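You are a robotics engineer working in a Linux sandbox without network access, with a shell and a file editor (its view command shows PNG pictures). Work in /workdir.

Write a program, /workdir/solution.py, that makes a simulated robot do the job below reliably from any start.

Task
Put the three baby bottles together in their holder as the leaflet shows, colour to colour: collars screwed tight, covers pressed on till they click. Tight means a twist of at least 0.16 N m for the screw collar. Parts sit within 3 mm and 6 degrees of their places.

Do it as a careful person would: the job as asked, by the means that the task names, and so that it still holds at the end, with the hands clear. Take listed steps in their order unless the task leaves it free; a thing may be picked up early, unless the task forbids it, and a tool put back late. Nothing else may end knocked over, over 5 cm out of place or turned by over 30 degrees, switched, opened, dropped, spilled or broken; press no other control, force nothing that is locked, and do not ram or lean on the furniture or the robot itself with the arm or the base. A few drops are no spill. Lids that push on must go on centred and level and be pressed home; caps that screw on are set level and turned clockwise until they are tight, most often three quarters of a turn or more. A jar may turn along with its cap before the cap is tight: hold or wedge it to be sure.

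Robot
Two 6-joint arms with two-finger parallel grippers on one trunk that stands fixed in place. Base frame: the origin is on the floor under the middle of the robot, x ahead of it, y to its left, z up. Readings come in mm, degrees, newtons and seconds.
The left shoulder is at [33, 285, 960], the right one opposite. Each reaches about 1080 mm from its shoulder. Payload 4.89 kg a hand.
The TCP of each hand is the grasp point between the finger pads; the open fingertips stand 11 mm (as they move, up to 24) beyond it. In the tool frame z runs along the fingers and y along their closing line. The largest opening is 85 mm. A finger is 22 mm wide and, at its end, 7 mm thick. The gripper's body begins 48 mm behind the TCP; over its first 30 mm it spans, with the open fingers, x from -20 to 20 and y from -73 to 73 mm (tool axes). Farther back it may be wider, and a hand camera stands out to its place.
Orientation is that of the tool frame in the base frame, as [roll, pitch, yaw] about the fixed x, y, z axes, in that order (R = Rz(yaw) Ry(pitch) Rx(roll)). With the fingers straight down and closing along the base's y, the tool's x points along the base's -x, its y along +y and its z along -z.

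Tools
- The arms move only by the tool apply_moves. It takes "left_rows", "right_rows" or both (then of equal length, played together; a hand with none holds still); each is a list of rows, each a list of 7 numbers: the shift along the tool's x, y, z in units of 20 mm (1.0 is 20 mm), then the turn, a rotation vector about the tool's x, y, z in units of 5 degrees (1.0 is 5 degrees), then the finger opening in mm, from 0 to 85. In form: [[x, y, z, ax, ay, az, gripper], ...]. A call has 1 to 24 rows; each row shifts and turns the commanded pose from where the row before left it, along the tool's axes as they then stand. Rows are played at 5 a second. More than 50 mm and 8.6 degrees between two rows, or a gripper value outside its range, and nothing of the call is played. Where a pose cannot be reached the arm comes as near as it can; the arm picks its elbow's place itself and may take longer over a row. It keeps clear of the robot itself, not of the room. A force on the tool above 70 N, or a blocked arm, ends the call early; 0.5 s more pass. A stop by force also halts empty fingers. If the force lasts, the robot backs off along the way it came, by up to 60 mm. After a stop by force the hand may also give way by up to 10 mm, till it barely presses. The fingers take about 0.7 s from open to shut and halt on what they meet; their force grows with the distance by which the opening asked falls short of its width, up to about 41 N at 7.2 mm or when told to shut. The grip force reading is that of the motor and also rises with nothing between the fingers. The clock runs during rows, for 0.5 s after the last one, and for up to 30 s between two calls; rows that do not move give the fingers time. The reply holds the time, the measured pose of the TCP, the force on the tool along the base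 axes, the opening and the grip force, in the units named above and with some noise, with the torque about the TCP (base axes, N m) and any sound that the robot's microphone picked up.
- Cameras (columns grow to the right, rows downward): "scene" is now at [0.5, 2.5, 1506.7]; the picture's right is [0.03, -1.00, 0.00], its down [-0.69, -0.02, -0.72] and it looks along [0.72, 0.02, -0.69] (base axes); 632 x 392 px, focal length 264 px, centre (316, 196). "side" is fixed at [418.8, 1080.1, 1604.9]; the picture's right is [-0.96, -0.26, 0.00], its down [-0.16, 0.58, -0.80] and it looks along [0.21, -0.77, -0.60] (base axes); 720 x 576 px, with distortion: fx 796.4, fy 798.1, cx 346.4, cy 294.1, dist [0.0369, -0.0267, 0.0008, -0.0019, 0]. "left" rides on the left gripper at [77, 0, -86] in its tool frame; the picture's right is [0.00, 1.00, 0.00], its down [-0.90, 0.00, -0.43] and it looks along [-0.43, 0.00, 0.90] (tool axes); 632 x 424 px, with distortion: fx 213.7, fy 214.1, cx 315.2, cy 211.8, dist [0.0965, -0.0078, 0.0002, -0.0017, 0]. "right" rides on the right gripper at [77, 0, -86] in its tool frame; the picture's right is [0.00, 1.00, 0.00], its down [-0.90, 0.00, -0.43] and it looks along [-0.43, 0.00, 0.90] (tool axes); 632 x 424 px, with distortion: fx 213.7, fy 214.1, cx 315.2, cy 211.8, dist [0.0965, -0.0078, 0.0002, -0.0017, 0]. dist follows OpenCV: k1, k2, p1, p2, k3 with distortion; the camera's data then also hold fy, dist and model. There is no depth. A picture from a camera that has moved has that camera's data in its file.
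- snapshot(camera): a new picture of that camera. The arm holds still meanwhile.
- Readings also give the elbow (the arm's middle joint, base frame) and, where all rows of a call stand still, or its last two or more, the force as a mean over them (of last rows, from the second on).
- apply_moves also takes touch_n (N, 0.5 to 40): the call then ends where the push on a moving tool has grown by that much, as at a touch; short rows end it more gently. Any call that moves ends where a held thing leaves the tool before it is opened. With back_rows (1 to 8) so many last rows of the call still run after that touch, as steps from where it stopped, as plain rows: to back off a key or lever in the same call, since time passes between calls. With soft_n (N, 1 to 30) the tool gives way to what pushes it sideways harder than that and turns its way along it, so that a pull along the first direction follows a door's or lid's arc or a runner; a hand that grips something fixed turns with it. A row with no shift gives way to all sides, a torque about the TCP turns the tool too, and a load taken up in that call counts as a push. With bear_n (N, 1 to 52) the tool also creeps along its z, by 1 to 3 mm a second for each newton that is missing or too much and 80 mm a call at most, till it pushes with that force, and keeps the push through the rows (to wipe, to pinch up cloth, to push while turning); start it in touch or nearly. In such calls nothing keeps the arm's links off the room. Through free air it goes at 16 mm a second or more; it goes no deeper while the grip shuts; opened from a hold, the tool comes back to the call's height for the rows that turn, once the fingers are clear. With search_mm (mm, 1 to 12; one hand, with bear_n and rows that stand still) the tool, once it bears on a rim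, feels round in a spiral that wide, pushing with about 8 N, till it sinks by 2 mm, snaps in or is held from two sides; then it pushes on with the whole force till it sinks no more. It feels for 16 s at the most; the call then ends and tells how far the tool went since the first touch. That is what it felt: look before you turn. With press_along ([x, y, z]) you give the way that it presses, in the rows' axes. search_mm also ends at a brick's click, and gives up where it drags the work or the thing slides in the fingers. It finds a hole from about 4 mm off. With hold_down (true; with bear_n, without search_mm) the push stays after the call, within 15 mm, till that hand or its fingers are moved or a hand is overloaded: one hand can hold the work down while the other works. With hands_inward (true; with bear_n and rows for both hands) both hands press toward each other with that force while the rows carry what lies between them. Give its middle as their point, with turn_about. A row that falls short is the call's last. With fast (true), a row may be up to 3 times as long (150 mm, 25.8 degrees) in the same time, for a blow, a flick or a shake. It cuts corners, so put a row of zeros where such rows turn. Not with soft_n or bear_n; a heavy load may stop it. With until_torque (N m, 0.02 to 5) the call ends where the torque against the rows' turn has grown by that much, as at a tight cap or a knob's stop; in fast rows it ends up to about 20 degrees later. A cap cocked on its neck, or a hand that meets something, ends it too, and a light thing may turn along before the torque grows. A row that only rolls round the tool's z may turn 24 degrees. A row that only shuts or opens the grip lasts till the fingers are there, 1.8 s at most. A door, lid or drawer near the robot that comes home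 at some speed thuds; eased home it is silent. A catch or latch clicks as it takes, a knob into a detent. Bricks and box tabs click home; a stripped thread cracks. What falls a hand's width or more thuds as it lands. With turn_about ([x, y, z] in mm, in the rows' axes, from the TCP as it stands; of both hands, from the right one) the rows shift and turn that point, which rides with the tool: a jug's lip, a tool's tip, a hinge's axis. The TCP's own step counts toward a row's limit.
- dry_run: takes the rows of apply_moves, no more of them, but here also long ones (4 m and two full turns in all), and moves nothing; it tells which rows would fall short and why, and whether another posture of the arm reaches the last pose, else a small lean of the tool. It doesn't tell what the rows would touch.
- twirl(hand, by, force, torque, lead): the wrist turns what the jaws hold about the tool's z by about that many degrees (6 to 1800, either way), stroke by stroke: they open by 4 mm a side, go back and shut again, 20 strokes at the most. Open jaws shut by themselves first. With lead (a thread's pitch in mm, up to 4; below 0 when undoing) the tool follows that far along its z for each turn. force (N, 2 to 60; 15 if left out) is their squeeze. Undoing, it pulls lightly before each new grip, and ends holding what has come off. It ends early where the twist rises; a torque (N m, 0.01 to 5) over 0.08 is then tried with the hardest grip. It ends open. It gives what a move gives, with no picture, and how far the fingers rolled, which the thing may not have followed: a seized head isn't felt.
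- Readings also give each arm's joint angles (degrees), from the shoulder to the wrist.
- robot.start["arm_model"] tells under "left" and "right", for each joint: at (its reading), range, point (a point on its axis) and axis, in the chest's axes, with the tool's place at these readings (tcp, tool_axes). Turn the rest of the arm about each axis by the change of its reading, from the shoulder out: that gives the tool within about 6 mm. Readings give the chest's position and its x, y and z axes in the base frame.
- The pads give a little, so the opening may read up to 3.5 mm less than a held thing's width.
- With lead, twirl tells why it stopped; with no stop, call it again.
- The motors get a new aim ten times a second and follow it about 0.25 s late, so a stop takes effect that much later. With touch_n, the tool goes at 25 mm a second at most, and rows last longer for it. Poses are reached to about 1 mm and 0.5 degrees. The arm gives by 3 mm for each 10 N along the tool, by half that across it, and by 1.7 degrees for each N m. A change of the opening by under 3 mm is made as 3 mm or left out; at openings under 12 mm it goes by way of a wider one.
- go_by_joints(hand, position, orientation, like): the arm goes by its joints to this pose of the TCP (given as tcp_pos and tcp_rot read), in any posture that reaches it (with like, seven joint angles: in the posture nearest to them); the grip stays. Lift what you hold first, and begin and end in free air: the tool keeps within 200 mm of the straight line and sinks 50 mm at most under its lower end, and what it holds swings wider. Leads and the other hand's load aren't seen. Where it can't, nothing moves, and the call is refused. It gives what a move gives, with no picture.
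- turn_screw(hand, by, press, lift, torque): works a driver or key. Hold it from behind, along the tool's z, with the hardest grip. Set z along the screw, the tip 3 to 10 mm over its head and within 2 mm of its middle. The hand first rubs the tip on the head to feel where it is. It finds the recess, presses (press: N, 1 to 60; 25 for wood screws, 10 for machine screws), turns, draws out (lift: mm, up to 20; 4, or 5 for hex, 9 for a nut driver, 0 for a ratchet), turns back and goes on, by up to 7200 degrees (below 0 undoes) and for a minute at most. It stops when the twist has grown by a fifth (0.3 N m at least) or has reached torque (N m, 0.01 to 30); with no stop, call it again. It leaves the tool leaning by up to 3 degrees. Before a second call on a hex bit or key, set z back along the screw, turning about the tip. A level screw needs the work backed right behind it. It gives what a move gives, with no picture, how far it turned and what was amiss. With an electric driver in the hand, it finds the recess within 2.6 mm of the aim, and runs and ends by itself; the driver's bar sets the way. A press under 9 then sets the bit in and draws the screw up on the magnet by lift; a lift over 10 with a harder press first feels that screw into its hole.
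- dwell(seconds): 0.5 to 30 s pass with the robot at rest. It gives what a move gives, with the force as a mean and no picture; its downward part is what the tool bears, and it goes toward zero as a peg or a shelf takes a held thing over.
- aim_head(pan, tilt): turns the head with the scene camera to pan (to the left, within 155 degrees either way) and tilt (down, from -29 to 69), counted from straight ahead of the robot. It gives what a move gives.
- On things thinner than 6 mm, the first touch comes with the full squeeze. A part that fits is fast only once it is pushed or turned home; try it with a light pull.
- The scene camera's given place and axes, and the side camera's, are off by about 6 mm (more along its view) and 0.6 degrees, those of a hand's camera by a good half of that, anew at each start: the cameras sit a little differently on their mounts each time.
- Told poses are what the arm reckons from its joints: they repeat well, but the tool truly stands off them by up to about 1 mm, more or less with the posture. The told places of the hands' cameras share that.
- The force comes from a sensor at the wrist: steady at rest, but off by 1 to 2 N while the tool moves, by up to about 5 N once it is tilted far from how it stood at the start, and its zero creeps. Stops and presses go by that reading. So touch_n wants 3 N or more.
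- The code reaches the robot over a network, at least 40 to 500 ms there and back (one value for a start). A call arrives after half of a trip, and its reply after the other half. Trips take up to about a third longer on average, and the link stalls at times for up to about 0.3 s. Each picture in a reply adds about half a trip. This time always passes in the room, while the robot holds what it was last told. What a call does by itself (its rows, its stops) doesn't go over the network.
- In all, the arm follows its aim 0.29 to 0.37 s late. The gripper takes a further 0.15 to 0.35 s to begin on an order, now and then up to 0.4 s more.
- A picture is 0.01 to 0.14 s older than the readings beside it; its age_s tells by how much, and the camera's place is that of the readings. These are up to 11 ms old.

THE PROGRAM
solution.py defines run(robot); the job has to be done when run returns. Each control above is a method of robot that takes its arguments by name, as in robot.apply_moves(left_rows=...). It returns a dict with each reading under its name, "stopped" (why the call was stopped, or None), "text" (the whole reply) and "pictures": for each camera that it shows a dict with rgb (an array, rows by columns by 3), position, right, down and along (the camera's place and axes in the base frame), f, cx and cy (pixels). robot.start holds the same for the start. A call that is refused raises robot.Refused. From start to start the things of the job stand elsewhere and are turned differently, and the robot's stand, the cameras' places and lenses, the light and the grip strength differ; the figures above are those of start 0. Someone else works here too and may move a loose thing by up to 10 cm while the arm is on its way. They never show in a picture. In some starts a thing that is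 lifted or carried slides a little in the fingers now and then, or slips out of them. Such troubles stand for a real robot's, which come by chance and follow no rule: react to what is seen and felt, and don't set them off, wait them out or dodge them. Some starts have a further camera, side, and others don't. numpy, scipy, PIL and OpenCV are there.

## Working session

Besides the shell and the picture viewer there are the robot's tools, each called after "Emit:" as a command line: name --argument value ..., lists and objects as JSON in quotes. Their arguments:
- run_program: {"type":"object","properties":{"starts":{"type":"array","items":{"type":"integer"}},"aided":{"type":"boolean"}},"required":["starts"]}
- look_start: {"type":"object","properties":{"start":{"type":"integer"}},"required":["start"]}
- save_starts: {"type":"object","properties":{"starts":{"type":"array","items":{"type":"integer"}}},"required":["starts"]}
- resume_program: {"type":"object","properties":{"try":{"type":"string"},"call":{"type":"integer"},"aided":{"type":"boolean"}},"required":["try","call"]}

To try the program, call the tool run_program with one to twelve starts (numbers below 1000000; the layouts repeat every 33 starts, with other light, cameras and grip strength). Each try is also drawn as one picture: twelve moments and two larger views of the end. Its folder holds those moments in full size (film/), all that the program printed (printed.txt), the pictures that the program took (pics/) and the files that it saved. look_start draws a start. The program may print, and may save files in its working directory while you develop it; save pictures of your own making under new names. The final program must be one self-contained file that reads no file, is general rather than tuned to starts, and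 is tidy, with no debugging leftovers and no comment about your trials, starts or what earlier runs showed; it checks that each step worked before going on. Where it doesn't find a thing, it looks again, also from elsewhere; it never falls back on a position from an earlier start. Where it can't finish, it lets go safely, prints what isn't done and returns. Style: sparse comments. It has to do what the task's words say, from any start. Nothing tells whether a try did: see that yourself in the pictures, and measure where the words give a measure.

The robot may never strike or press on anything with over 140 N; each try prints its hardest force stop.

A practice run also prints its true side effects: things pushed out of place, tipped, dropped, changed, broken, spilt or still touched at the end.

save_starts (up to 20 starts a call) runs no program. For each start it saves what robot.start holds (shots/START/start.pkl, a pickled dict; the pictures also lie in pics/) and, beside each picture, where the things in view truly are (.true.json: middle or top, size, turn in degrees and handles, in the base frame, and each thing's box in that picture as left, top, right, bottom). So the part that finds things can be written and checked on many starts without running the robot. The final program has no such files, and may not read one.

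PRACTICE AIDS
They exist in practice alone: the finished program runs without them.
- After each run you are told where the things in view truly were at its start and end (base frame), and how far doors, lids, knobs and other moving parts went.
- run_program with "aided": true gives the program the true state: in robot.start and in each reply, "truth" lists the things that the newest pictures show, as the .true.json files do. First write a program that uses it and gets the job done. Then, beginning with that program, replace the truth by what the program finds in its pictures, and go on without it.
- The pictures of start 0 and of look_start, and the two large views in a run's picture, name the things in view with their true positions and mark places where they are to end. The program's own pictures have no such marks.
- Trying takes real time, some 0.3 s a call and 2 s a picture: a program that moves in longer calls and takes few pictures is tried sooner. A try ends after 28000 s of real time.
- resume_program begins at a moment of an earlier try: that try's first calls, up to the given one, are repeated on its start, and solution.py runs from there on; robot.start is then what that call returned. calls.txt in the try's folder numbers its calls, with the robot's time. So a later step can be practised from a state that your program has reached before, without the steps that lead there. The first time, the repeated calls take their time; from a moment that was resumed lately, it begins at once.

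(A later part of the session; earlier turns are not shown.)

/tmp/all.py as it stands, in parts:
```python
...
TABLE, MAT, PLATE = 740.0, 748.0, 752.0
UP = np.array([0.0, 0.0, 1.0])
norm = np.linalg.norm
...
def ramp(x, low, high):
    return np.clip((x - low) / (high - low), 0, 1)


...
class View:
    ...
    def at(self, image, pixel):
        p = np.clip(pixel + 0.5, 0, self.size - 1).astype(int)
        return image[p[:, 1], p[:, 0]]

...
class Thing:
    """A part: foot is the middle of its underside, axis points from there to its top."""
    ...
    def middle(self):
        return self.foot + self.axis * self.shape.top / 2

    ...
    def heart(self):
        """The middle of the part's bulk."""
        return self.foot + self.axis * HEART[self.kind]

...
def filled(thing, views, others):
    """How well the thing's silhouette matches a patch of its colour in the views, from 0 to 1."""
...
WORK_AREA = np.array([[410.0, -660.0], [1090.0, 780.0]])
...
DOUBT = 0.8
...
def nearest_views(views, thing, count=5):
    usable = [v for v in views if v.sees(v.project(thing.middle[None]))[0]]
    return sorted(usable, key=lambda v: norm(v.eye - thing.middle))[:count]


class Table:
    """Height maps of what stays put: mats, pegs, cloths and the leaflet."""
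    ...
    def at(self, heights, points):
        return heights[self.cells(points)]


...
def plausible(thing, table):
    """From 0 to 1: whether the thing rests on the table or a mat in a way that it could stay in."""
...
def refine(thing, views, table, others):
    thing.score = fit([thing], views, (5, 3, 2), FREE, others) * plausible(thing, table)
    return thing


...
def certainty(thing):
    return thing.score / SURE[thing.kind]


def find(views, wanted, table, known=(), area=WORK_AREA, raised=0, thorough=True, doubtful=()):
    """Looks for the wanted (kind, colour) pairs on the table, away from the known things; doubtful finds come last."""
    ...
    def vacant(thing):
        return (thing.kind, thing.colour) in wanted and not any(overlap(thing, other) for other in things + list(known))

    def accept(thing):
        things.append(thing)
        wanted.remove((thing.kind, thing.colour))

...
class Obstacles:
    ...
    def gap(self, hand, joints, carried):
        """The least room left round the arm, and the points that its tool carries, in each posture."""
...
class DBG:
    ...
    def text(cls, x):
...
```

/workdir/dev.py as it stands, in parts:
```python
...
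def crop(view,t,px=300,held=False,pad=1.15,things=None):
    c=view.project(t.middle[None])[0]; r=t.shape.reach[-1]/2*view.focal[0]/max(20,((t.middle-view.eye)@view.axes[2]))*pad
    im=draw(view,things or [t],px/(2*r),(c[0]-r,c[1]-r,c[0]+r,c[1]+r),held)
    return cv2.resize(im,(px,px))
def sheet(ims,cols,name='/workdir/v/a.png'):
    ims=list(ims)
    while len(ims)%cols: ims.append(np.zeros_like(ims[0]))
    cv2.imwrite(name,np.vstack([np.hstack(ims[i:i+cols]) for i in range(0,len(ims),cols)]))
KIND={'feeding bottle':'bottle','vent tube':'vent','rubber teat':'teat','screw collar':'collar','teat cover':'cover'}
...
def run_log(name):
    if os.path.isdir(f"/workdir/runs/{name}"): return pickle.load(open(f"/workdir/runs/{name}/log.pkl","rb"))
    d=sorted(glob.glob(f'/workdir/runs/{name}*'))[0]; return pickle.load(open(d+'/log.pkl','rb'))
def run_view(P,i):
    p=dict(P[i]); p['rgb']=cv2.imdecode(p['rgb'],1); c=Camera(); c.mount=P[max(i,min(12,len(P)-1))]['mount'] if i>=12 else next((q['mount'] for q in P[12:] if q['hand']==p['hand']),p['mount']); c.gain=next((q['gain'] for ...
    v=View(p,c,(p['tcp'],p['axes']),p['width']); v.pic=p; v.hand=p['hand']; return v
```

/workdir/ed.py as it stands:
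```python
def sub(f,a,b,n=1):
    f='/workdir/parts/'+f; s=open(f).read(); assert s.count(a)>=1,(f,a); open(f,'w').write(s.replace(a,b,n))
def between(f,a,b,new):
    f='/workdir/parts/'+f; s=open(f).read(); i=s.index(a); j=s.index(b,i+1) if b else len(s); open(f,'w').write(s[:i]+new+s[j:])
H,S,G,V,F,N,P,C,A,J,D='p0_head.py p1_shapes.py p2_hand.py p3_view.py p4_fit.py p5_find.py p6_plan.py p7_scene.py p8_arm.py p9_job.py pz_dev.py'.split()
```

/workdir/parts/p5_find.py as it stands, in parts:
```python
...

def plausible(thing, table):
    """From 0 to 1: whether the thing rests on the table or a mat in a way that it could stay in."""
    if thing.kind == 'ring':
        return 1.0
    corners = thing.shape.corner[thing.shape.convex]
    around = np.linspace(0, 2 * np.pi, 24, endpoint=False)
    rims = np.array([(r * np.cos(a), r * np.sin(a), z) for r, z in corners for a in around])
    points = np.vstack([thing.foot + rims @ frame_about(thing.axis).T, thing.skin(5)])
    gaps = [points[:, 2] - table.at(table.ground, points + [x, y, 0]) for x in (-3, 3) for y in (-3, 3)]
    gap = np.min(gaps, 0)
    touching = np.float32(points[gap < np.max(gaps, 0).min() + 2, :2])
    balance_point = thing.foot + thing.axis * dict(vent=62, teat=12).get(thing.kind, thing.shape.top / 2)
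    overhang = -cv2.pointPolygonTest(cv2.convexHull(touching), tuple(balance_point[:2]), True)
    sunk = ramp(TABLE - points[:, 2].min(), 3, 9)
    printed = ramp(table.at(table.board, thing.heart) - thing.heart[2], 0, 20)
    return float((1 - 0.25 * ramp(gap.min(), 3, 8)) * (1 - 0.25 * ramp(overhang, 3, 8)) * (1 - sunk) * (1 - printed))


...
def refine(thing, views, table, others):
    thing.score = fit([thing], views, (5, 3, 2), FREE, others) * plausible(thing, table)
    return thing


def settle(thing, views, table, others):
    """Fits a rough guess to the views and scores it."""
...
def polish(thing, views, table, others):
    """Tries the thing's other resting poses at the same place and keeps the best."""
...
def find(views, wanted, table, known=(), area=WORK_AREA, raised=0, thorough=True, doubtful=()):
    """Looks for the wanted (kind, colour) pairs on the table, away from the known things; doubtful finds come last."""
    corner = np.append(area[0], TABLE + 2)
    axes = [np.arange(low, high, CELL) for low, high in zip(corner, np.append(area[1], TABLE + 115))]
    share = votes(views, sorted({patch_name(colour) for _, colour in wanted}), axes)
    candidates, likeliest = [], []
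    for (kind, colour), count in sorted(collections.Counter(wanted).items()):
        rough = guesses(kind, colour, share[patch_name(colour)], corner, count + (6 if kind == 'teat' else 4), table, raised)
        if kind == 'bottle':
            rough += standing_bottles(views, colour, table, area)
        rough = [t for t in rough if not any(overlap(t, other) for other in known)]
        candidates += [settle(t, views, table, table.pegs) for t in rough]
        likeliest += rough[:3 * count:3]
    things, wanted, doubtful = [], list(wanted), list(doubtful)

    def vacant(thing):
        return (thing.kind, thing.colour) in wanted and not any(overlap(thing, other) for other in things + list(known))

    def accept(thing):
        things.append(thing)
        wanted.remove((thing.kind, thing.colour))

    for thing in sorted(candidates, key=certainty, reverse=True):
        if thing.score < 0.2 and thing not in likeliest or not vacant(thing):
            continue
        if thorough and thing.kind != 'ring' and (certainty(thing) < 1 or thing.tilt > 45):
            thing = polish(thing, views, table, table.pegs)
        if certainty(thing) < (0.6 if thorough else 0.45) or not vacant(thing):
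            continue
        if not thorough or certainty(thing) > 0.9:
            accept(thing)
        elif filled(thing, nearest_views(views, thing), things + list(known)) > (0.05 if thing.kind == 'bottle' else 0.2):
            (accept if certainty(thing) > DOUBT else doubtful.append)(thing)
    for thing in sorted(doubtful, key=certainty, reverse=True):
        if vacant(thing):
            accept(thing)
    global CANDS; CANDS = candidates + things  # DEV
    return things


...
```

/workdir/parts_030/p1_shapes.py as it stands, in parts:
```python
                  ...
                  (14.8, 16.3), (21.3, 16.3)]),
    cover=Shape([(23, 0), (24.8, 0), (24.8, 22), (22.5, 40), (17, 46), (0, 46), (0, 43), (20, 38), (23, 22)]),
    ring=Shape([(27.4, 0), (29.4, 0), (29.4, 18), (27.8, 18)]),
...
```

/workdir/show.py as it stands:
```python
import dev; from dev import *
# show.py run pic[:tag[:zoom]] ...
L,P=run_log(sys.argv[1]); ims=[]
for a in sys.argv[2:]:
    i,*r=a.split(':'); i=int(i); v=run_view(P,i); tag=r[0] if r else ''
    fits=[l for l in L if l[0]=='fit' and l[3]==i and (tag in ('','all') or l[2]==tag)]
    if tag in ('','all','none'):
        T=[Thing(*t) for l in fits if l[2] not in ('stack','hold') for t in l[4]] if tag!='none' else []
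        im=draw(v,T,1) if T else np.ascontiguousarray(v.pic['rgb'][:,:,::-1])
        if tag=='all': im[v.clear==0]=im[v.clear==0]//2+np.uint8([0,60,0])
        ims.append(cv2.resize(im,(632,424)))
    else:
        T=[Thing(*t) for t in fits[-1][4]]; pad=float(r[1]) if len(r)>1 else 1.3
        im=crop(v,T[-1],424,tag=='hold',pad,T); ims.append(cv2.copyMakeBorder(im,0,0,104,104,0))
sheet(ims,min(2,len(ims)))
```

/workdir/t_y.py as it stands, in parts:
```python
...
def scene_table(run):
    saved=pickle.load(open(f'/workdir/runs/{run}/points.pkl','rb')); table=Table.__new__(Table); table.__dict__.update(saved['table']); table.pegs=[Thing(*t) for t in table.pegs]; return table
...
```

```bash
cd /workdir && python show.py 033_start100 278:none 279:none 280:none 281:none && cp v/a.png v/b.png && python show.py 033_start103 124:none 128:none 131:none 147:none; python - <<'EOF'
import dev; from dev import *
L,P=run_log('033_start103')
for i in (107,110,111,119,123,127,131,140,147,150,160):
    print(i,P[i]['t'],[(t['centre'],t['tilt']) for t in P[i]['truth'] if t['name']=='rubber teat'])
L,P=run_log('033_start100')
for i in (278,279,280,281,297):
    print(i,P[i]['t'],[(t['centre'],t['tilt']) for t in P[i]['truth'] if t['name']=='teat cover'])
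EOF
```

```text
107 1098.4 [([674.0, 87.0, 768.0], 40), ([676.0, 117.0, 752.0], 111), ([671.0, 27.0, 764.0], 112)]
110 1110.1 [([674.0, 87.0, 768.0], 40), ([676.0, 117.0, 752.0], 111), ([671.0, 27.0, 764.0], 112)]
111 1122.0 [([674.0, 87.0, 768.0], 40), ([676.0, 117.0, 752.0], 111), ([671.0, 27.0, 764.0], 112)]
119 1214.8 [([671.0, 117.0, 752.0], 113), ([798.0, 28.0, 876.0], 0), ([671.0, 27.0, 764.0], 112)]
123 1238.9 [([671.0, 117.0, 752.0], 113), ([798.0, 28.0, 876.0], 0), ([671.0, 27.0, 764.0], 112)]
127 1263.5 [([671.0, 117.0, 752.0], 113), ([798.0, 28.0, 876.0], 0), ([671.0, 27.0, 764.0], 112)]
131 1291.2 [([671.0, 117.0, 752.0], 113), ([798.0, 28.0, 876.0], 0), ([671.0, 27.0, 764.0], 112)]
140 1346.4 [([671.0, 117.0, 752.0], 113), ([798.0, 28.0, 876.0], 0), ([671.0, 27.0, 764.0], 112)]
147 1387.5 [([671.0, 117.0, 752.0], 113), ([798.0, 28.0, 876.0], 0), ([671.0, 27.0, 764.0], 112)]
150 1403.9 [([671.0, 117.0, 752.0], 113), ([798.0, 28.0, 876.0], 0), ([671.0, 27.0, 764.0], 112)]
160 1511.1 [([709.0, 383.0, 768.0], 0), ([798.0, 28.0, 876.0], 0), ([671.0, 27.0, 764.0], 112)]
278 2445.2 [([713.0, 191.0, 880.0], 0), ([776.0, 74.0, 775.0], 0), ([627.0, 495.0, 771.0], 0)]
279 2448.8 [([713.0, 191.0, 880.0], 0), ([776.0, 74.0, 775.0], 0), ([627.0, 495.0, 771.0], 0)]
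280 2451.5 [([713.0, 191.0, 880.0], 0), ([776.0, 74.0, 775.0], 0), ([627.0, 495.0, 771.0], 0)]
281 2455.3 [([713.0, 191.0, 880.0], 0), ([776.0, 74.0, 775.0], 0), ([627.0, 495.0, 771.0], 0)]
297 2528.1 [([713.0, 191.0, 880.0], 0), ([776.0, 74.0, 775.0], 0), ([627.0, 495.0, 771.0], 0)]
```

View /workdir/v/b.png

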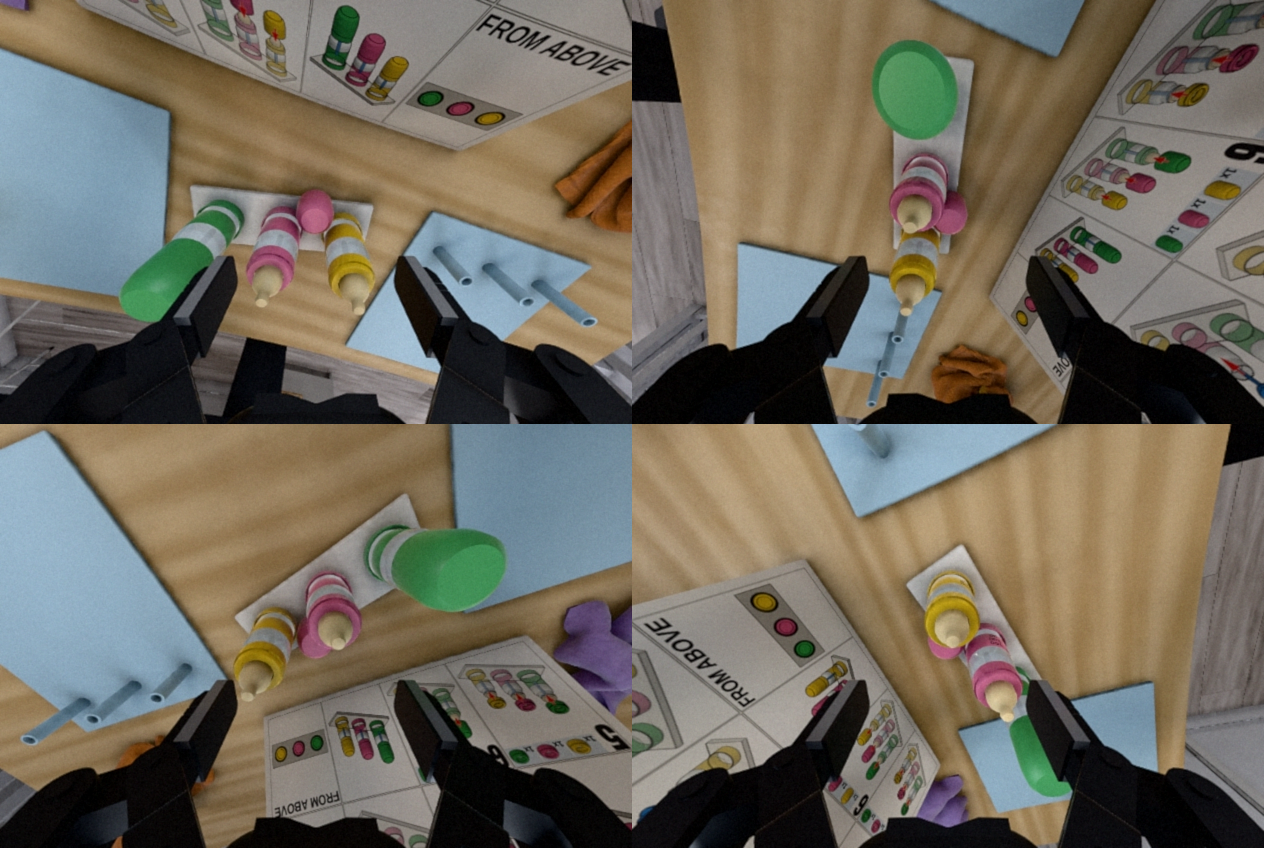

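View /workdir/v/a.png

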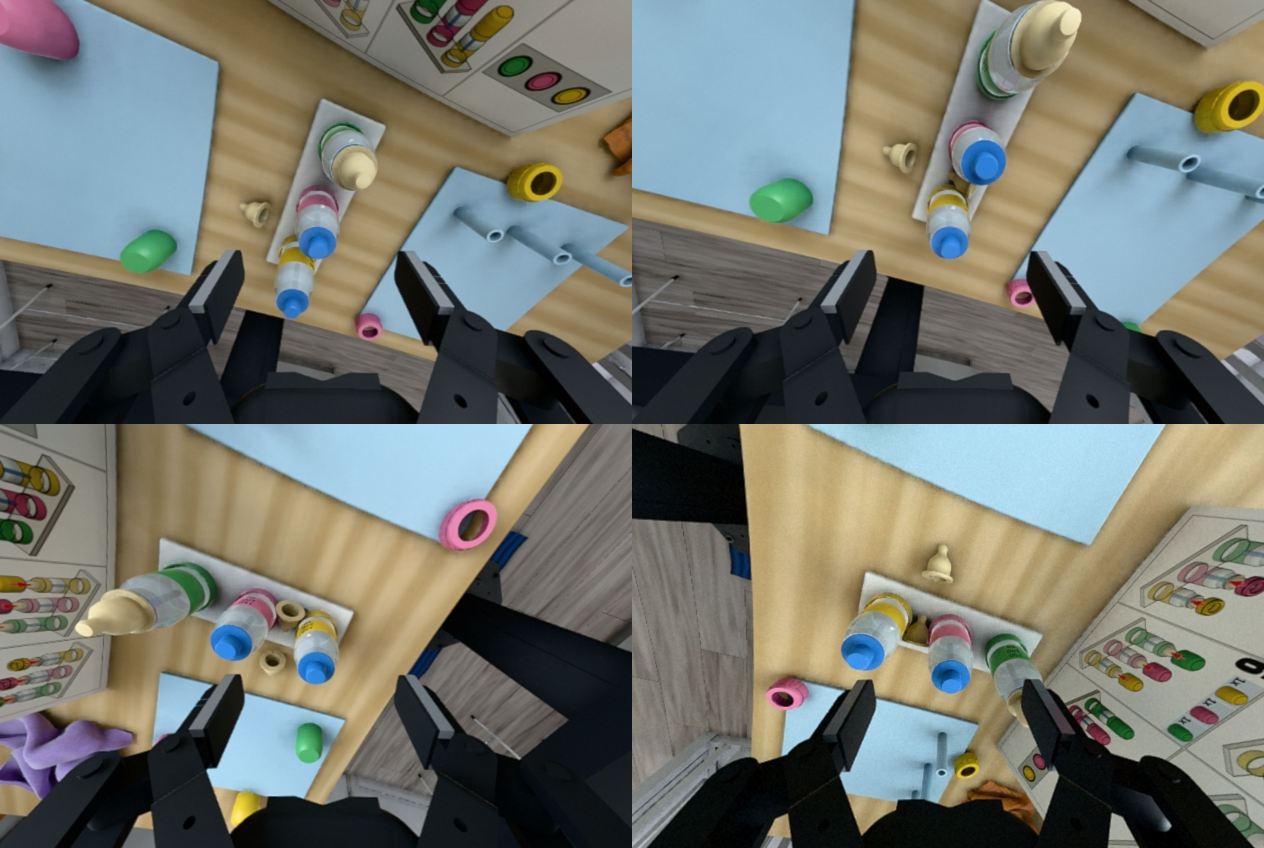

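```bash
cd /workdir && cat t_y.py | head -30; cat > t_z1.py <<'EOF'
import dev; from dev import *
from t_y import scene_table
run='033_start100'
L,P=run_log(run); table=scene_table(run)
l=[l for l in L if l[0]=='scene' and l[2]=='search' and l[3]==282][0]
things=[Thing(*t) for t in l[4]]
V=[run_view(P,i) for i in range(278,282)]
area=np.clip(np.array([776,75])+[[-220],[220]],*WORK_AREA)
f=find(V,[('cover','pink')],table,things+table.pegs,area,raised=10)
print([DBG.text(x) for x in f])
for c in dev.CANDS: print(DBG.text(c), c.seen)
for others in (table.pegs, things):
    t=Thing('cover','pink',[776,74,752]); refine(t,V,table,others); print(DBG.text(t),t.seen,plausible(t,table),filled(t,V,things))
EOF
python t_z1.py
```

```text
import dev; from dev import *
def scene_table(run):
    saved=pickle.load(open(f'/workdir/runs/{run}/points.pkl','rb')); table=Table.__new__(Table); table.__dict__.update(saved['table']); table.pegs=[Thing(*t) for t in table.pegs]; return table
def known_at(L,n):
    s=[l for l in L if l[0]=='scene' and l[3]<=n][-1]; return [Thing(*t) for t in s[4]]
if __name__=='__main__':
    run='026_start46'; L,P=run_log(run); V=[run_view(P,i) for i in range(74,78)]; table=scene_table(run)
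    known=[t for t in known_at(L,78) if not (t.kind=='teat' and t.foot[2]<800)]
    print([t for t in P[77]['truth'] if 'teat' in t['name'] and 'rubber' in t['name']])
    f=find(V,[('teat','beige')],table,known,np.array([[600.,-250],[1000,200]]),raised=10)
    for c in dev.CANDS: print(c.middle,round(c.tilt),round(np.degrees(np.arctan2(c.axis[1],c.axis[0]))),round(c.score,2))
    th=f[0]; near=V[:3]; near=nearest_views(V,th,3)
    ims=[]
    for axis in resting_axes('teat'):
        trial = Thing(th.kind, th.colour, th.heart - axis * HEART[th.kind], axis)
        trial.foot[2] += (table.at(table.ground, th.heart) if abs(axis[2]) == 1 else TABLE + 3) - trial.lowest
        slide([trial], near, 10); fit([trial], near, (4, 3), FREE / 3); s0=trial.score
        settle(trial,V,table,table.pegs)
        print(axis,round(s0,2),trial.middle,round(trial.tilt),round(trial.score,2))
    sheet([crop(v,th,300,pad=1.6) for v in V]+[cv2.resize(cv2.getRectSubPix(show_maps(v),(70,70),tuple(v.project(th.middle[None])[0])),(300,300)) for v in V],4)
[]
<pink cover [777.27  74.66 764.74] t179 s0.37> 348.0
<pink cover [777.02  74.18 776.05] t0 s0.41> 273.0
<pink cover [778.73  73.32 771.96] t91 s0.23> 278.0
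<pink cover [778.9   73.4  772.11] t94 s0.23> 280.0
<pink cover [746.89 141.03 771.15] t16 s0.10> 275.0
<pink cover [746.11 141.45 767.  ] t0 s0.09> 271.0
<pink cover [777.16  73.99 775.3 ] t1 s0.39> 268.0
<pink cover [777.54  74.61 764.49] t179 s0.36> 343.5
<pink cover [777.    74.19 776.04] t0 s0.41> 273.0 0.75 0.8770098142916224
<pink cover [776.87  74.2  775.96] t0 s0.56> 186.0 0.75 0.8791008617744267
```

```bash
cd /workdir && cp -r parts parts_033 && cat > /tmp/e.py <<'EOF'
from ed import *
sub(N, '''def plausible(thing, table):
    """From 0 to 1: whether the thing rests on the table or a mat in a way that it could stay in."""''',
 '''def plausible(thing, table, others):
    """From 0 to 1: whether the thing rests on the table, a mat or the holder in a way that it could stay in."""''')
sub(N, """    return float((1 - 0.25 * ramp(gap.min(), 3, 8)) * (1 - 0.25 * ramp(overhang, 3, 8)) * (1 - sunk) * (1 - printed))
""", """    propped = thing.lowest < PLATE + 12 and any(t.kind == 'ring' and norm(t.heart - thing.heart) < 70 for t in others)
    steady = 1 if propped else (1 - 0.25 * ramp(gap.min(), 3, 8)) * (1 - 0.25 * ramp(overhang, 3, 8))
    return float(steady * (1 - sunk) * (1 - printed))
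""")
sub(N, "* plausible(thing, table)\n", "* plausible(thing, table, others)\n")
sub(N, "    candidates, likeliest = [], []\n", "    candidates, likeliest, known = [], [], list(known or table.pegs)\n")
sub(N, "candidates += [settle(t, views, table, table.pegs) for t in rough]", "candidates += [settle(t, views, table, known) for t in rough]")
sub(N, "polish(thing, views, table, table.pegs)", "polish(thing, views, table, known)")
EOF
PYTHONPATH=/workdir python /tmp/e.py; grep -n "known" parts/p5_find.py; grep -n "plausible" parts/*.py
```

```text
220:def find(views, wanted, table, known=(), area=WORK_AREA, raised=0, thorough=True, doubtful=()):
221:    """Looks for the wanted (kind, colour) pairs on the table, away from the known things; doubtful finds come last."""
225:    candidates, likeliest, known = [], [], list(known or table.pegs)
230:        rough = [t for t in rough if not any(overlap(t, other) for other in known)]
231:        candidates += [settle(t, views, table, known) for t in rough]
236:        return (thing.kind, thing.colour) in wanted and not any(overlap(thing, other) for other in things + list(known))
246:            thing = polish(thing, views, table, known)
251:        elif filled(thing, nearest_views(views, thing), things + list(known)) > (0.05 if thing.kind == 'bottle' else 0.2):
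parts/p5_find.py:159:def plausible(thing, table, others):
parts/p5_find.py:189:    thing.score = fit([thing], views, (5, 3, 2), FREE, others) * plausible(thing, table, others)
```

```bash
cd /workdir && cat > /tmp/e.py <<'EOF'
from ed import *
sub(N, "    candidates, likeliest, known = [], [], list(known or table.pegs)\n", "    candidates, likeliest, hiding = [], [], known or table.pegs\n")
sub(N, "settle(t, views, table, known)", "settle(t, views, table, hiding)")
sub(N, "polish(thing, views, table, known)", "polish(thing, views, table, hiding)")
EOF
PYTHONPATH=/workdir python /tmp/e.py; sed -i 's/plausible(t,table)/plausible(t,table,others)/' t_z1.py; python t_z1.py
cat > t_search2.py <<'EOF'
import dev; from dev import *
from t_y import scene_table
# every look-around of the runs that has truth: for each true loose thing near the middle of the views, drop it from the known and find it again
def table_of(run):
    t=scene_table(run)
    if not hasattr(t,'board'): t.board=np.zeros(Table.SIZE)
    return t
def cases(run):
    L,P=run_log(run); table=table_of(run); last=12
    for l in L:
        if l[0]=='scene' and l[2]=='search':
            n=l[3]; idx=[i for i in range(n-4,n) if i>=last and P[i]['hand']==P[n-1]['hand'] and P[i]['width']>84 and P[n-1]['t']-P[i]['t']<25]; 
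            first=n-last<8; last=n
            if len(idx)<3: continue
            things=[Thing(*t) for t in l[4]]
            V=[run_view(P,i) for i in idx]
            T={}
            for i in idx:
                for t in P[i]['truth'] or []:
                    if t['name'] in KIND: T[(t['name'],)+tuple(np.round(np.array(t['centre'])/12))]=t
            T=list(T.values())
            if not T: continue
            # aim point of the views
            A=sum(np.eye(3)-np.outer(v.tool[1][:,2],v.tool[1][:,2]) for v in V)
            aim=np.mean([v.eye+v.axes[2]*((v.eye[2]-770)/-v.axes[2][2]) for v in V],0)
            th=things[-1]
            c=[t for t in T if KIND[t['name']]==th.kind and norm(th.middle-t['centre'])<25]
            if not c or not nearest_views(V,th) or norm((th.middle-aim)[:2])>230 or th.foot[2]>830: continue
            yield run,n,V,table,things,th,c[0]
if __name__=='__main__':
    runs=[os.path.basename(d) for d in sorted(sum((glob.glob('runs/'+g+'_start*') for g in sys.argv[3:]),[])) if os.path.exists(d+'/log.pkl')]
    for run in runs[int(sys.argv[1])::int(sys.argv[2])]:
        for run,n,V,table,things,th,t in cases(run):
            area=np.clip(th.heart[:2]+[[-220],[220]],*WORK_AREA)
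            f=find(V,[(th.kind,th.colour)],table,things[:-1]+table.pegs,area,raised=10)
            g=find(V,[(th.kind,th.colour)],table,things+table.pegs,area,raised=10)
            d=lambda x: f'c{certainty(x):.2f} f{filled(x,nearest_views(V,x),things[:-1]):.2f}'
            bad=not f or norm(f[0].middle-t['centre'])>4 or abs(f[0].tilt-t['tilt'])>10
            print(run,n,th.kind,t['centre'],t['tilt'],*[f'{(x.middle-t["centre"]).round()} t{x.tilt:.0f} {d(x)}' for x in f],'BAD' if bad else '',*[f'PHANTOM {x.middle.round()} {d(x)}' for x in g],flush=True)
EOF
(timeout 560 python t_search2.py 0 2 033 > v/s0.txt 2>&1 &) ; timeout 560 python t_search2.py 1 2 033 > v/s1.txt 2>&1; cat v/s0.txt v/s1.txt | cut -c5-150
```

```text
['<pink cover [776.89  74.17 775.99] t0 s0.74>']
<pink cover [777.25  74.61 764.78] t179 s0.52> 222.5
<pink cover [776.89  74.17 775.99] t0 s0.74> 186.0
<pink cover [778.65  73.47 771.9 ] t91 s0.42> 169.5
<pink cover [778.69  73.31 772.17] t94 s0.42> 173.5
<pink cover [745.87 140.71 772.12] t14 s0.04> 152.5
<pink cover [743.48 141.2  767.  ] t0 s0.05> 154.5
<pink cover [777.33  73.95 775.04] t3 s0.66> 182.0
<pink cover [777.16  74.61 764.77] t179 s0.52> 221.5
<pink cover [776.89  74.17 775.99] t0 s0.74> 186.0
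<pink cover [777.    74.19 776.04] t0 s0.41> 273.0 0.75 0.8770098142916224
<pink cover [776.87  74.2  775.96] t0 s0.74> 186.0 1.0 0.8791008617744267
start100 73 teat [742.0, 449.0, 768.0] 0 [ 1.  0. -1.] t1 c1.26 f0.88 
start100 78 teat [684.0, 139.0, 772.0] 0 [-0.  0. -0.] t3 c1.06 f0.56 
start100 87 teat [732.0, 359.0, 768.0] 0 [ 0.  0. -1.] t1 c1.23 f0.86 
start100 92 teat [705.0, 48.0, 772.0] 0 [ 1. -4. -3.] t16 c1.01 f0.49 BAD
start100 97 teat [705.0, 48.0, 772.0] 0 [-0.  3. -3.] t15 c0.98 f0.48 BAD PHANTOM [724.  21. 758.] c0.67 f0.24
start100 106 teat [570.0, -26.0, 752.0] 113 [0. 1. 1.] t114 c1.14 f0.61 
start100 112 teat [609.0, -174.0, 768.0] 0 [ 0.  0. -0.] t0 c1.30 f0.91  PHANTOM [ 829. -189.  770.] c0.74 f0.72
start100 135 teat [687.0, -166.0, 768.0] 0 [ 0.  0. -1.] t0 c1.21 f0.90 
start100 143 teat [678.0, 140.0, 772.0] 0 [-0.  1.  0.] t1 c1.22 f0.56  PHANTOM [777.  31. 754.] c0.95 f0.06
start100 201 teat [811.0, 151.0, 760.0] 0 [ 0.  1. -0.] t1 c0.96 f0.49 
start100 230 collar [641.0, 50.0, 750.0] 180 [-0.  1.  1.] t180 c1.15 f0.75 
start100 236 collar [730.0, 363.0, 773.0] 90 [-0.  0. -0.] t90 c1.22 f0.90 
start100 244 collar [761.0, 164.0, 762.0] 0 [-0.  2. -0.] t2 c1.21 f0.78 
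start100 260 collar [826.0, 217.0, 750.0] 0 [ 0.  1. -0.] t1 c1.21 f0.84 
start100 267 collar [817.0, 149.0, 750.0] 0 [1. 0. 0.] t0 c1.25 f0.76 
start100 275 cover [631.0, -18.0, 765.0] 103 [-0. -1.  0.] t105 c1.03 f0.88 
start100 306 cover [627.0, 495.0, 771.0] 0 [-0.  0.  1.] t0 c1.17 f0.95 
start100 311 cover [824.0, -69.0, 766.0] 107 [ 1. -0.  0.] t107 c1.10 f0.89 
start100 317 cover [675.0, 386.0, 771.0] 0 [-0.  0. -0.] t1 c1.13 f0.94 
start100 322 cover [756.0, 388.0, 771.0] 0 [1. 1. 0.] t1 c1.16 f0.96 
start102 23 bottle [841.0, 388.0, 769.0] 97 [-1.  1. -1.] t97 c1.31 f0.38 
start102 29 bottle [660.0, 462.0, 799.0] 0 [-1. -0.  1.] t0 c1.17 f0.21 
start102 84 teat [664.0, 442.0, 768.0] 0 [-1. -0. -1.] t1 c1.27 f0.87 
start102 119 teat [715.0, 373.0, 768.0] 0 [-1. -0. -2.] t1 c1.30 f0.91 
start102 184 teat [716.0, 372.0, 768.0] 0 [-1.  0. -1.] t1 c1.27 f0.90 
start102 193 teat [663.0, 444.0, 768.0] 0 [-1. -0. -1.] t0 c1.30 f0.87 
start102 198 teat [628.0, 504.0, 768.0] 0 [-1. -1. -1.] t1 c1.24 f0.67 
start102 304 teat [776.0, 160.0, 752.0] 113 [ 0. -0.  0.] t113 c1.17 f0.56 
start102 310 teat [719.0, 372.0, 760.0] 113 [-1.  0. -0.] t114 c1.06 f0.75 
start101 60 teat [587.0, 279.0, 752.0] 113 [0. 0. 0.] t113 c1.23 f0.64 
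start101 66 teat [693.0, 411.0, 768.0] 0 [-1.  1.  1.] t1 c1.27 f0.89 
start101 71 teat [870.0, 21.0, 752.0] 113 [-0.  1.  2.] t114 c1.19 f0.38  PHANTOM [894. 123. 759.] c0.91 f0.22
start101 76 teat [870.0, 21.0, 752.0] 113 [-102.   -1.   20.] t1 c1.10 f0.66 BAD PHANTOM [768.  20. 772.] c1.10 f0.66
start101 93 teat [707.0, -439.0, 760.0] 0 [-1.  0. -1.] t1 c1.20 f0.77 
start101 105 teat [811.0, -53.0, 760.0] 0 [-0.  1.  1.] t1 c1.25 f0.70  PHANTOM [776.  14. 772.] c1.09 f0.58
start101 112 teat [831.0, -46.0, 752.0] 110 [-1.  0.  0.] t109 c1.16 f0.60  PHANTOM [776.  12. 772.] c1.10 f0.66
start101 118 teat [687.0, 386.0, 768.0] 0 [-0. -0. -0.] t1 c1.12 f0.81 
start101 167 teat [851.0, 50.0, 772.0] 0 [-0. -0. -0.] t0 c1.24 f0.33 
start101 174 teat [744.0, 175.0, 760.0] 0 [-1.  0. -0.] t1 c1.06 f0.74 
start101 184 teat [736.0, 170.0, 760.0] 0 [-1.  0.  0.] t1 c1.15 f0.78 
start101 196 collar [773.0, -7.0, 758.0] 20 [-0.  1.  1.] t20 c1.25 f0.86 
start101 221 collar [774.0, 14.0, 762.0] 0 [-1.  0. -0.] t1 c1.19 f0.69 
start101 225 collar [889.0, -29.0, 750.0] 0 [-1.  1. -0.] t0 c1.02 f0.66 
start101 232 collar [815.0, -59.0, 750.0] 0 [-0. -0. -0.] t1 c1.30 f0.82 
start101 242 cover [818.0, -60.0, 763.0] 180 [-1.  2.  0.] t178 c0.88 f0.91 
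start101 248 cover [695.0, -166.0, 773.0] 104 [-0. -0.  1.] t103 c1.20 f0.90 
start101 272 cover [776.0, -58.0, 763.0] 180 [1. 2. 1.] t179 c0.81 f0.92 
start101 278 cover [737.0, -262.0, 774.0] 104 [-1.  0. -1.] t104 c1.15 f0.93 
start101 287 cover [809.0, -67.0, 763.0] 180 [ 0.  1. -2.] t179 c0.81 f0.88 
start101 293 cover [691.0, -171.0, 773.0] 103 [-1.  1.  0.] t103 c1.17 f0.94 
start103 31 vent [604.0, -469.0, 753.0] 77 [-0. -1.  1.] t77 c1.26 f0.82 
start103 61 teat [753.0, -3.0, 772.0] 0 [-1. -1.  0.] t1 c1.20 f0.42  PHANTOM [598.  36. 759.] c1.03 f0.19
start103 68 teat [699.0, -476.0, 760.0] 0 [-0. -0.  1.] t1 c1.01 f0.73 
start103 73 teat [667.0, -8.0, 772.0] 0 [ 1. -1.  0.] t0 c1.24 f0.55 
start103 79 teat [676.0, -268.0, 768.0] 0 [ 0. -1. -0.] t1 c1.28 f0.92 
start103 92 teat [684.0, -55.0, 752.0] 113 [ 0. -1.  1.] t113 c1.10 f0.47  PHANTOM [670.  28. 765.] c1.04 f0.47
start103 98 teat [635.0, 357.0, 768.0] 0 [-1. -1. -1.] t2 c1.25 f0.89 
start103 111 teat [676.0, 117.0, 752.0] 111 [-1. -1. -1.] t109 c1.01 f0.41  PHANTOM [675.  86. 764.] c0.85 f0.33
start103 117 teat [712.0, 388.0, 768.0] 0 [-1. -1. -2.] t2 c1.22 f0.87 
start103 128 teat [671.0, 117.0, 752.0] 113 [-2. -1. -1.] t113 c1.03 f0.52  PHANTOM [670.  26. 763.] c1.02 f0.42
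start103 132 teat [671.0, 117.0, 752.0] 113 [-1. -1. -1.] t114 c1.08 f0.50  PHANTOM [670.  26. 763.] c0.98 f0.44
start103 162 teat [709.0, 383.0, 768.0] 0 [-1. -2. -1.] t2 c1.22 f0.85 
start103 330 collar [755.0, -22.0, 759.0] 25 [ 0. -1.  1.] t24 c1.24 f0.80 
start103 370 cover [752.0, -100.0, 763.0] 180 [-1. -0.  8.] t2 c0.89 f0.89 BAD
start103 401 cover [598.0, 265.0, 773.0] 104 [-2. -1.  0.] t104 c1.14 f0.95 
start103 420 cover [672.0, -95.0, 763.0] 180 [ 0. -2.  3.] t179 c0.93 f0.92 
start103 426 cover [633.0, -298.0, 773.0] 90 [ 0. -1.  1.] t90 c1.27 f0.95 
```

```bash
cd /workdir && cat > t_z2.py <<'EOF'
import dev; from dev import *
from t_search2 import *
ims=[]
for run,ns in (('033_start103',(370,420)),('033_start101',(272,))):
    for run,n,V,table,things,th,t in cases(run):
        if n in ns:
            c=np.array(t['centre']); 
            a=Thing('cover',th.colour,c+UP*23,-UP); refine(a,V,table,things[:-1])
            b=Thing('cover',th.colour,c-UP*15,UP); refine(b,V,table,things[:-1])
            print(n,DBG.text(a),a.seen,DBG.text(b),b.seen, table.at(table.ground,c))
            ims+=[crop(v,a,300,pad=1.3) for v in V]
sheet(ims,4)
EOF
python t_z2.py
```

```text
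370 <green cover [ 751.51 -100.95  762.26] t177 s0.55> 249.5 <green cover [ 751.24 -100.09  770.8 ] t2 s0.62> 199.0 740.0
420 <pink cover [672.23 -96.6  765.24] t178 s0.65> 221.5 <pink cover [671.42 -95.37 771.9 ] t3 s0.43> 170.5 740.0
272 <green cover [776.25 -57.72 763.73] t179 s0.55> 202.5 <green cover [775.62 -57.08 771.73] t4 s0.46> 158.5 740.0
```

View /workdir/v/a.png

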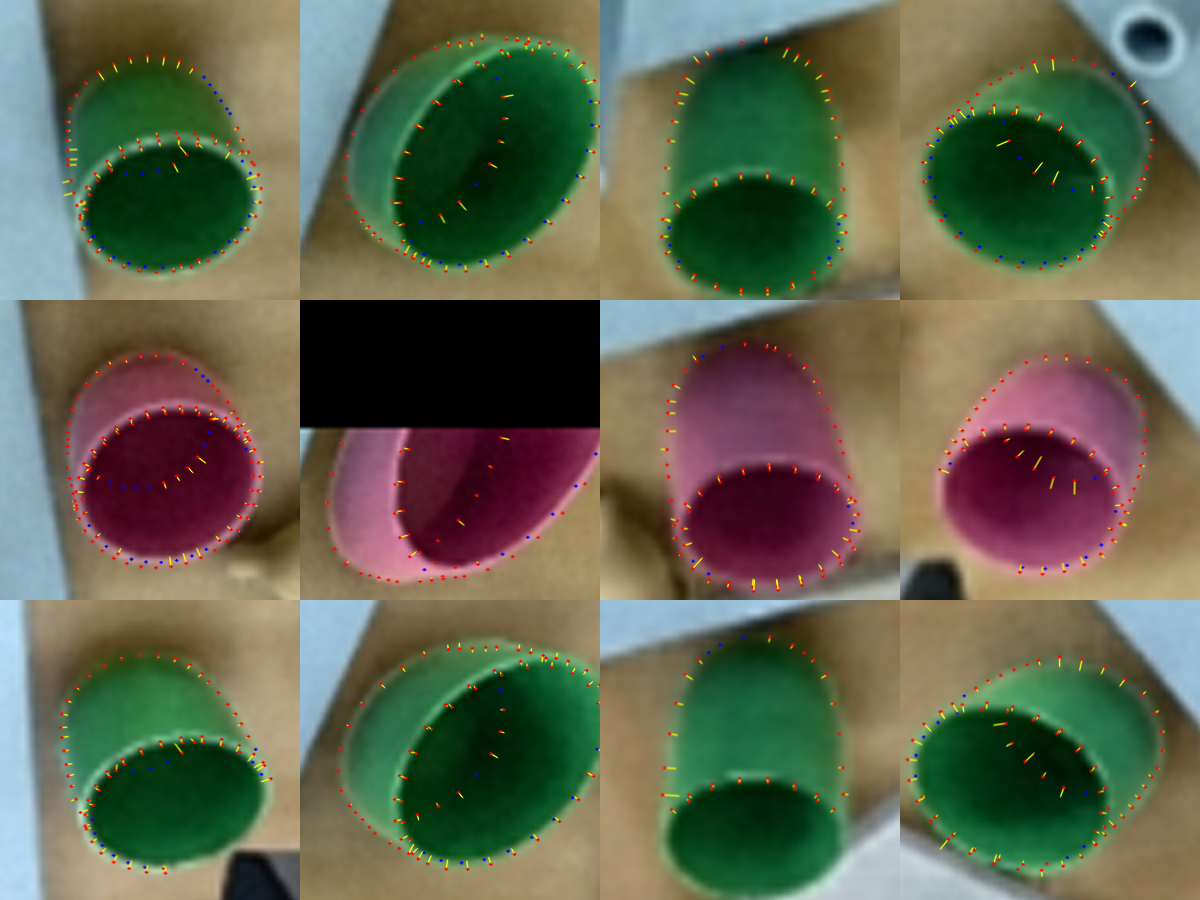

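```bash
cd /workdir && cat > /tmp/e.py <<'EOF'
from ed import *
sub(S, "(0, 46), (0, 43), (20, 38), (23, 22)]", "(0, 46), (0, 43), (14, 42), (20, 37), (23, 22)]")
sub(N, """        if certainty(thing) < (0.6 if thorough else 0.45) or not vacant(thing):
            continue
        if not thorough or certainty(thing) > 0.9:
            accept(thing)
        elif filled(thing, nearest_views(views, thing), things + list(known)) > (0.05 if thing.kind == 'bottle' else 0.2):
            (accept if certainty(thing) > DOUBT else doubtful.append)(thing)
""", """        if certainty(thing) < (0.6 if thorough else 0.45) or not vacant(thing):
            continue
        if not thorough or certainty(thing) > 0.9 and not known:
            accept(thing)
            continue
        fill = filled(thing, nearest_views(views, thing), things + list(known)) * (4 if thing.kind == 'bottle' else 1)
        if fill > 0.2:
            thing.score *= min(fill / 0.32, 1)
            (accept if certainty(thing) > DOUBT else doubtful.append)(thing)
""")
EOF
PYTHONPATH=/workdir python /tmp/e.py; python t_z2.py
(timeout 570 python t_search2.py 0 2 033 029 > v/s0.txt 2>&1 &) ; timeout 570 python t_search2.py 1 2 033 029 > v/s1.txt 2>&1; sleep 5; cat v/s0.txt v/s1.txt | wc -l;  cat v/s0.txt v/s1.txt | grep "BAD\|PHAN\|c0\.\|f0.[012]" | cut -c1-150
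```

```text
370 <green cover [ 751.55 -101.01  762.26] t176 s0.56> 238.0 <green cover [ 751.24 -100.09  770.8 ] t2 s0.62> 199.0 740.0
420 <pink cover [672.22 -96.62 765.24] t178 s0.67> 209.5 <pink cover [671.42 -95.37 771.9 ] t3 s0.43> 170.5 740.0
272 <green cover [776.35 -57.68 763.54] t178 s0.57> 193.0 <green cover [775.62 -57.08 771.73] t4 s0.46> 158.5 740.0
92
029_start72 70 teat [863.0, -27.0, 752.0] 113 [-0. -0.  0.] t114 c1.20 f0.44  PHANTOM [923. 132. 754.] c0.50 f0.24
033_start100 92 teat [705.0, 48.0, 772.0] 0 [ 1. -4. -3.] t16 c1.01 f0.49 BAD
033_start100 97 teat [705.0, 48.0, 772.0] 0 [-0.  3. -3.] t15 c0.98 f0.48 BAD PHANTOM [724.  21. 758.] c0.67 f0.24
033_start100 112 teat [609.0, -174.0, 768.0] 0 [ 0.  0. -0.] t0 c1.30 f0.91  PHANTOM [ 829. -189.  770.] c0.74 f0.72
033_start100 201 teat [811.0, 151.0, 760.0] 0 [ 0.  1. -0.] t1 c0.96 f0.49 
033_start102 29 bottle [660.0, 462.0, 799.0] 0 [-1. -0.  1.] t0 c1.17 f0.21 
029_start99 25 bottle [823.0, 355.0, 799.0] 0 [ 1. -1.  2.] t1 c0.92 f0.16 
029_start99 55 teat [783.0, -67.0, 760.0] 0 [ 1. -2.  0.] t1 c0.99 f0.80 
029_start99 66 teat [582.0, -249.0, 764.0] 12 [ 2. -1.  1.] t12 c0.99 f0.54 
029_start99 71 teat [618.0, -188.0, 766.0] 144 [ 4.  6. -7.] t164 c0.94 f0.56 BAD
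029_start99 75 teat [618.0, -188.0, 766.0] 144 [ 2.  4. -6.] t163 c0.93 f0.62 BAD
029_start99 79 teat [618.0, -188.0, 766.0] 144 [ 1.  4. -6.] t165 c0.92 f0.61 BAD PHANTOM [669.  -4. 755.] c0.46 f0.24
033_start101 71 teat [870.0, 21.0, 752.0] 113 [-0.  1.  2.] t114 c1.19 f0.38  PHANTOM [894. 123. 759.] c0.62 f0.22
033_start101 76 teat [870.0, 21.0, 752.0] 113 [-102.   -1.   20.] t1 c1.10 f0.66 BAD PHANTOM [768.  20. 772.] c1.10 f0.66
033_start101 105 teat [811.0, -53.0, 760.0] 0 [-0.  1.  1.] t1 c1.25 f0.70  PHANTOM [776.  14. 772.] c1.09 f0.58
033_start101 112 teat [831.0, -46.0, 752.0] 110 [-1.  0.  0.] t109 c1.16 f0.60  PHANTOM [776.  12. 772.] c1.10 f0.66
033_start101 242 cover [818.0, -60.0, 763.0] 180 [-1.  2.  0.] t178 c0.94 f0.91 
033_start101 272 cover [776.0, -58.0, 763.0] 180 [1. 1. 1.] t179 c0.83 f0.92 
033_start101 287 cover [809.0, -67.0, 763.0] 180 [-0.  1. -1.] t178 c0.85 f0.88 
033_start103 61 teat [753.0, -3.0, 772.0] 0 [-1. -1.  0.] t1 c1.20 f0.42  PHANTOM [597.  21. 768.] c0.85 f0.26
033_start103 92 teat [684.0, -55.0, 752.0] 113 [ 0. -1.  1.] t113 c1.10 f0.47  PHANTOM [670.  28. 765.] c1.04 f0.47
033_start103 111 teat [676.0, 117.0, 752.0] 111 [-1. -1. -1.] t109 c1.01 f0.41  PHANTOM [675.  86. 764.] c0.85 f0.33
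033_start103 128 teat [671.0, 117.0, 752.0] 113 [-2. -1. -1.] t113 c1.03 f0.52  PHANTOM [670.  26. 763.] c1.02 f0.42
033_start103 132 teat [671.0, 117.0, 752.0] 113 [-1. -1. -1.] t114 c1.08 f0.50  PHANTOM [670.  26. 763.] c0.98 f0.44
033_start103 370 cover [752.0, -100.0, 763.0] 180 [-1. -0.  8.] t2 c0.89 f0.89 BAD
033_start103 420 cover [672.0, -95.0, 763.0] 180 [ 0. -2.  2.] t178 c0.95 f0.92 
```

```bash
cd /workdir && R="029_start70 029_start71 029_start72 029_start99 033_start100 033_start101 033_start102 033_start103 027_start47 027_start48 027_start49 027_start50"; (timeout 570 python t_find2.py 0 2 $R > v/s0.txt 2>&1 &) ; timeout 570 python t_find2.py 1 2 $R > v/s1.txt 2>&1; sleep 8; cat v/s0.txt v/s1.txt | cut -c1-250; grep -v " stack \|CHECK" runs/032_start54/trace.txt | grep -n "search\|MISHAP" | head -12 | cut -c1-160
```

```text
029_start70 18 15 low 0.96 []
029_start72 18 15 low 0.92 []
033_start100 18 15 low 0.98 []
033_start102 18 15 low 0.91 []
027_start47 18 15 low 1.02 []
027_start49 18 15 low 0.84 []

033_start102 353 collar [721.0, 20.0, 762.0] 0 [ 0. -0.  1.] t1 c1.16 f0.75 
033_start102 369 collar [795.0, 165.0, 750.0] 0 [-1.  1. -0.] t1 c1.05 f0.70 
033_start102 376 collar [678.0, -52.0, 750.0] 0 [ 0. -0.  1.] t1 c1.26 f0.81 
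033_start102 396 cover [677.0, -36.0, 763.0] 180 BAD
033_start102 402 cover [643.0, -261.0, 773.0] 90 [ 0. -0.  0.] t90 c1.13 f0.94 
033_start102 413 cover [761.0, 165.0, 765.0] 90 [-1.  0. -0.] t90 c1.18 f0.85 
033_start102 438 cover [667.0, 365.0, 773.0] 104 [-1. -0.  0.] t104 c1.20 f0.96 
029_start71 18 15 low 0.95 []
029_start99 18 15 low 0.86 []
033_start101 18 15 low 1.11 []
033_start103 18 15 low 1.00 []
027_start48 18 15 low 1.05 []
027_start50 18 15 low 0.95 []
46: 308.3 c145 search 1 [<blue vent [ 742.9 -155.4  760.7] t77 s0.78>]
54: 339.1 c161 MISHAP the vent slipped out of the fingers
108: 560.5 c277 MISHAP the teat slipped out of the fingers
110: 577.3 c285 search 1 [<beige teat [1103.3   57.8  756.9] t115 s0.57>]
111: 600.8 c293 search 1 [<beige teat [1095.9   69.9  759.3] t163 s0.55>]
112: 600.8 c293 MISHAP the beige teat is out of reach
113: 616.3 c299 search 1 [<beige teat [1095.8   57.7  762. ] t160 s0.52>]
114: 616.3 c299 MISHAP the beige teat is out of reach
115: 631.2 c305 search 1 [<beige teat [1090.8   57.4  762.3] t168 s0.56>]
116: 631.2 c305 MISHAP the beige teat is out of reach
117: 645.2 c311 search 1 [<beige teat [1094.    56.1  759.6] t163 s0.59>]
118: 645.2 c311 MISHAP the beige teat is out of reach
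```

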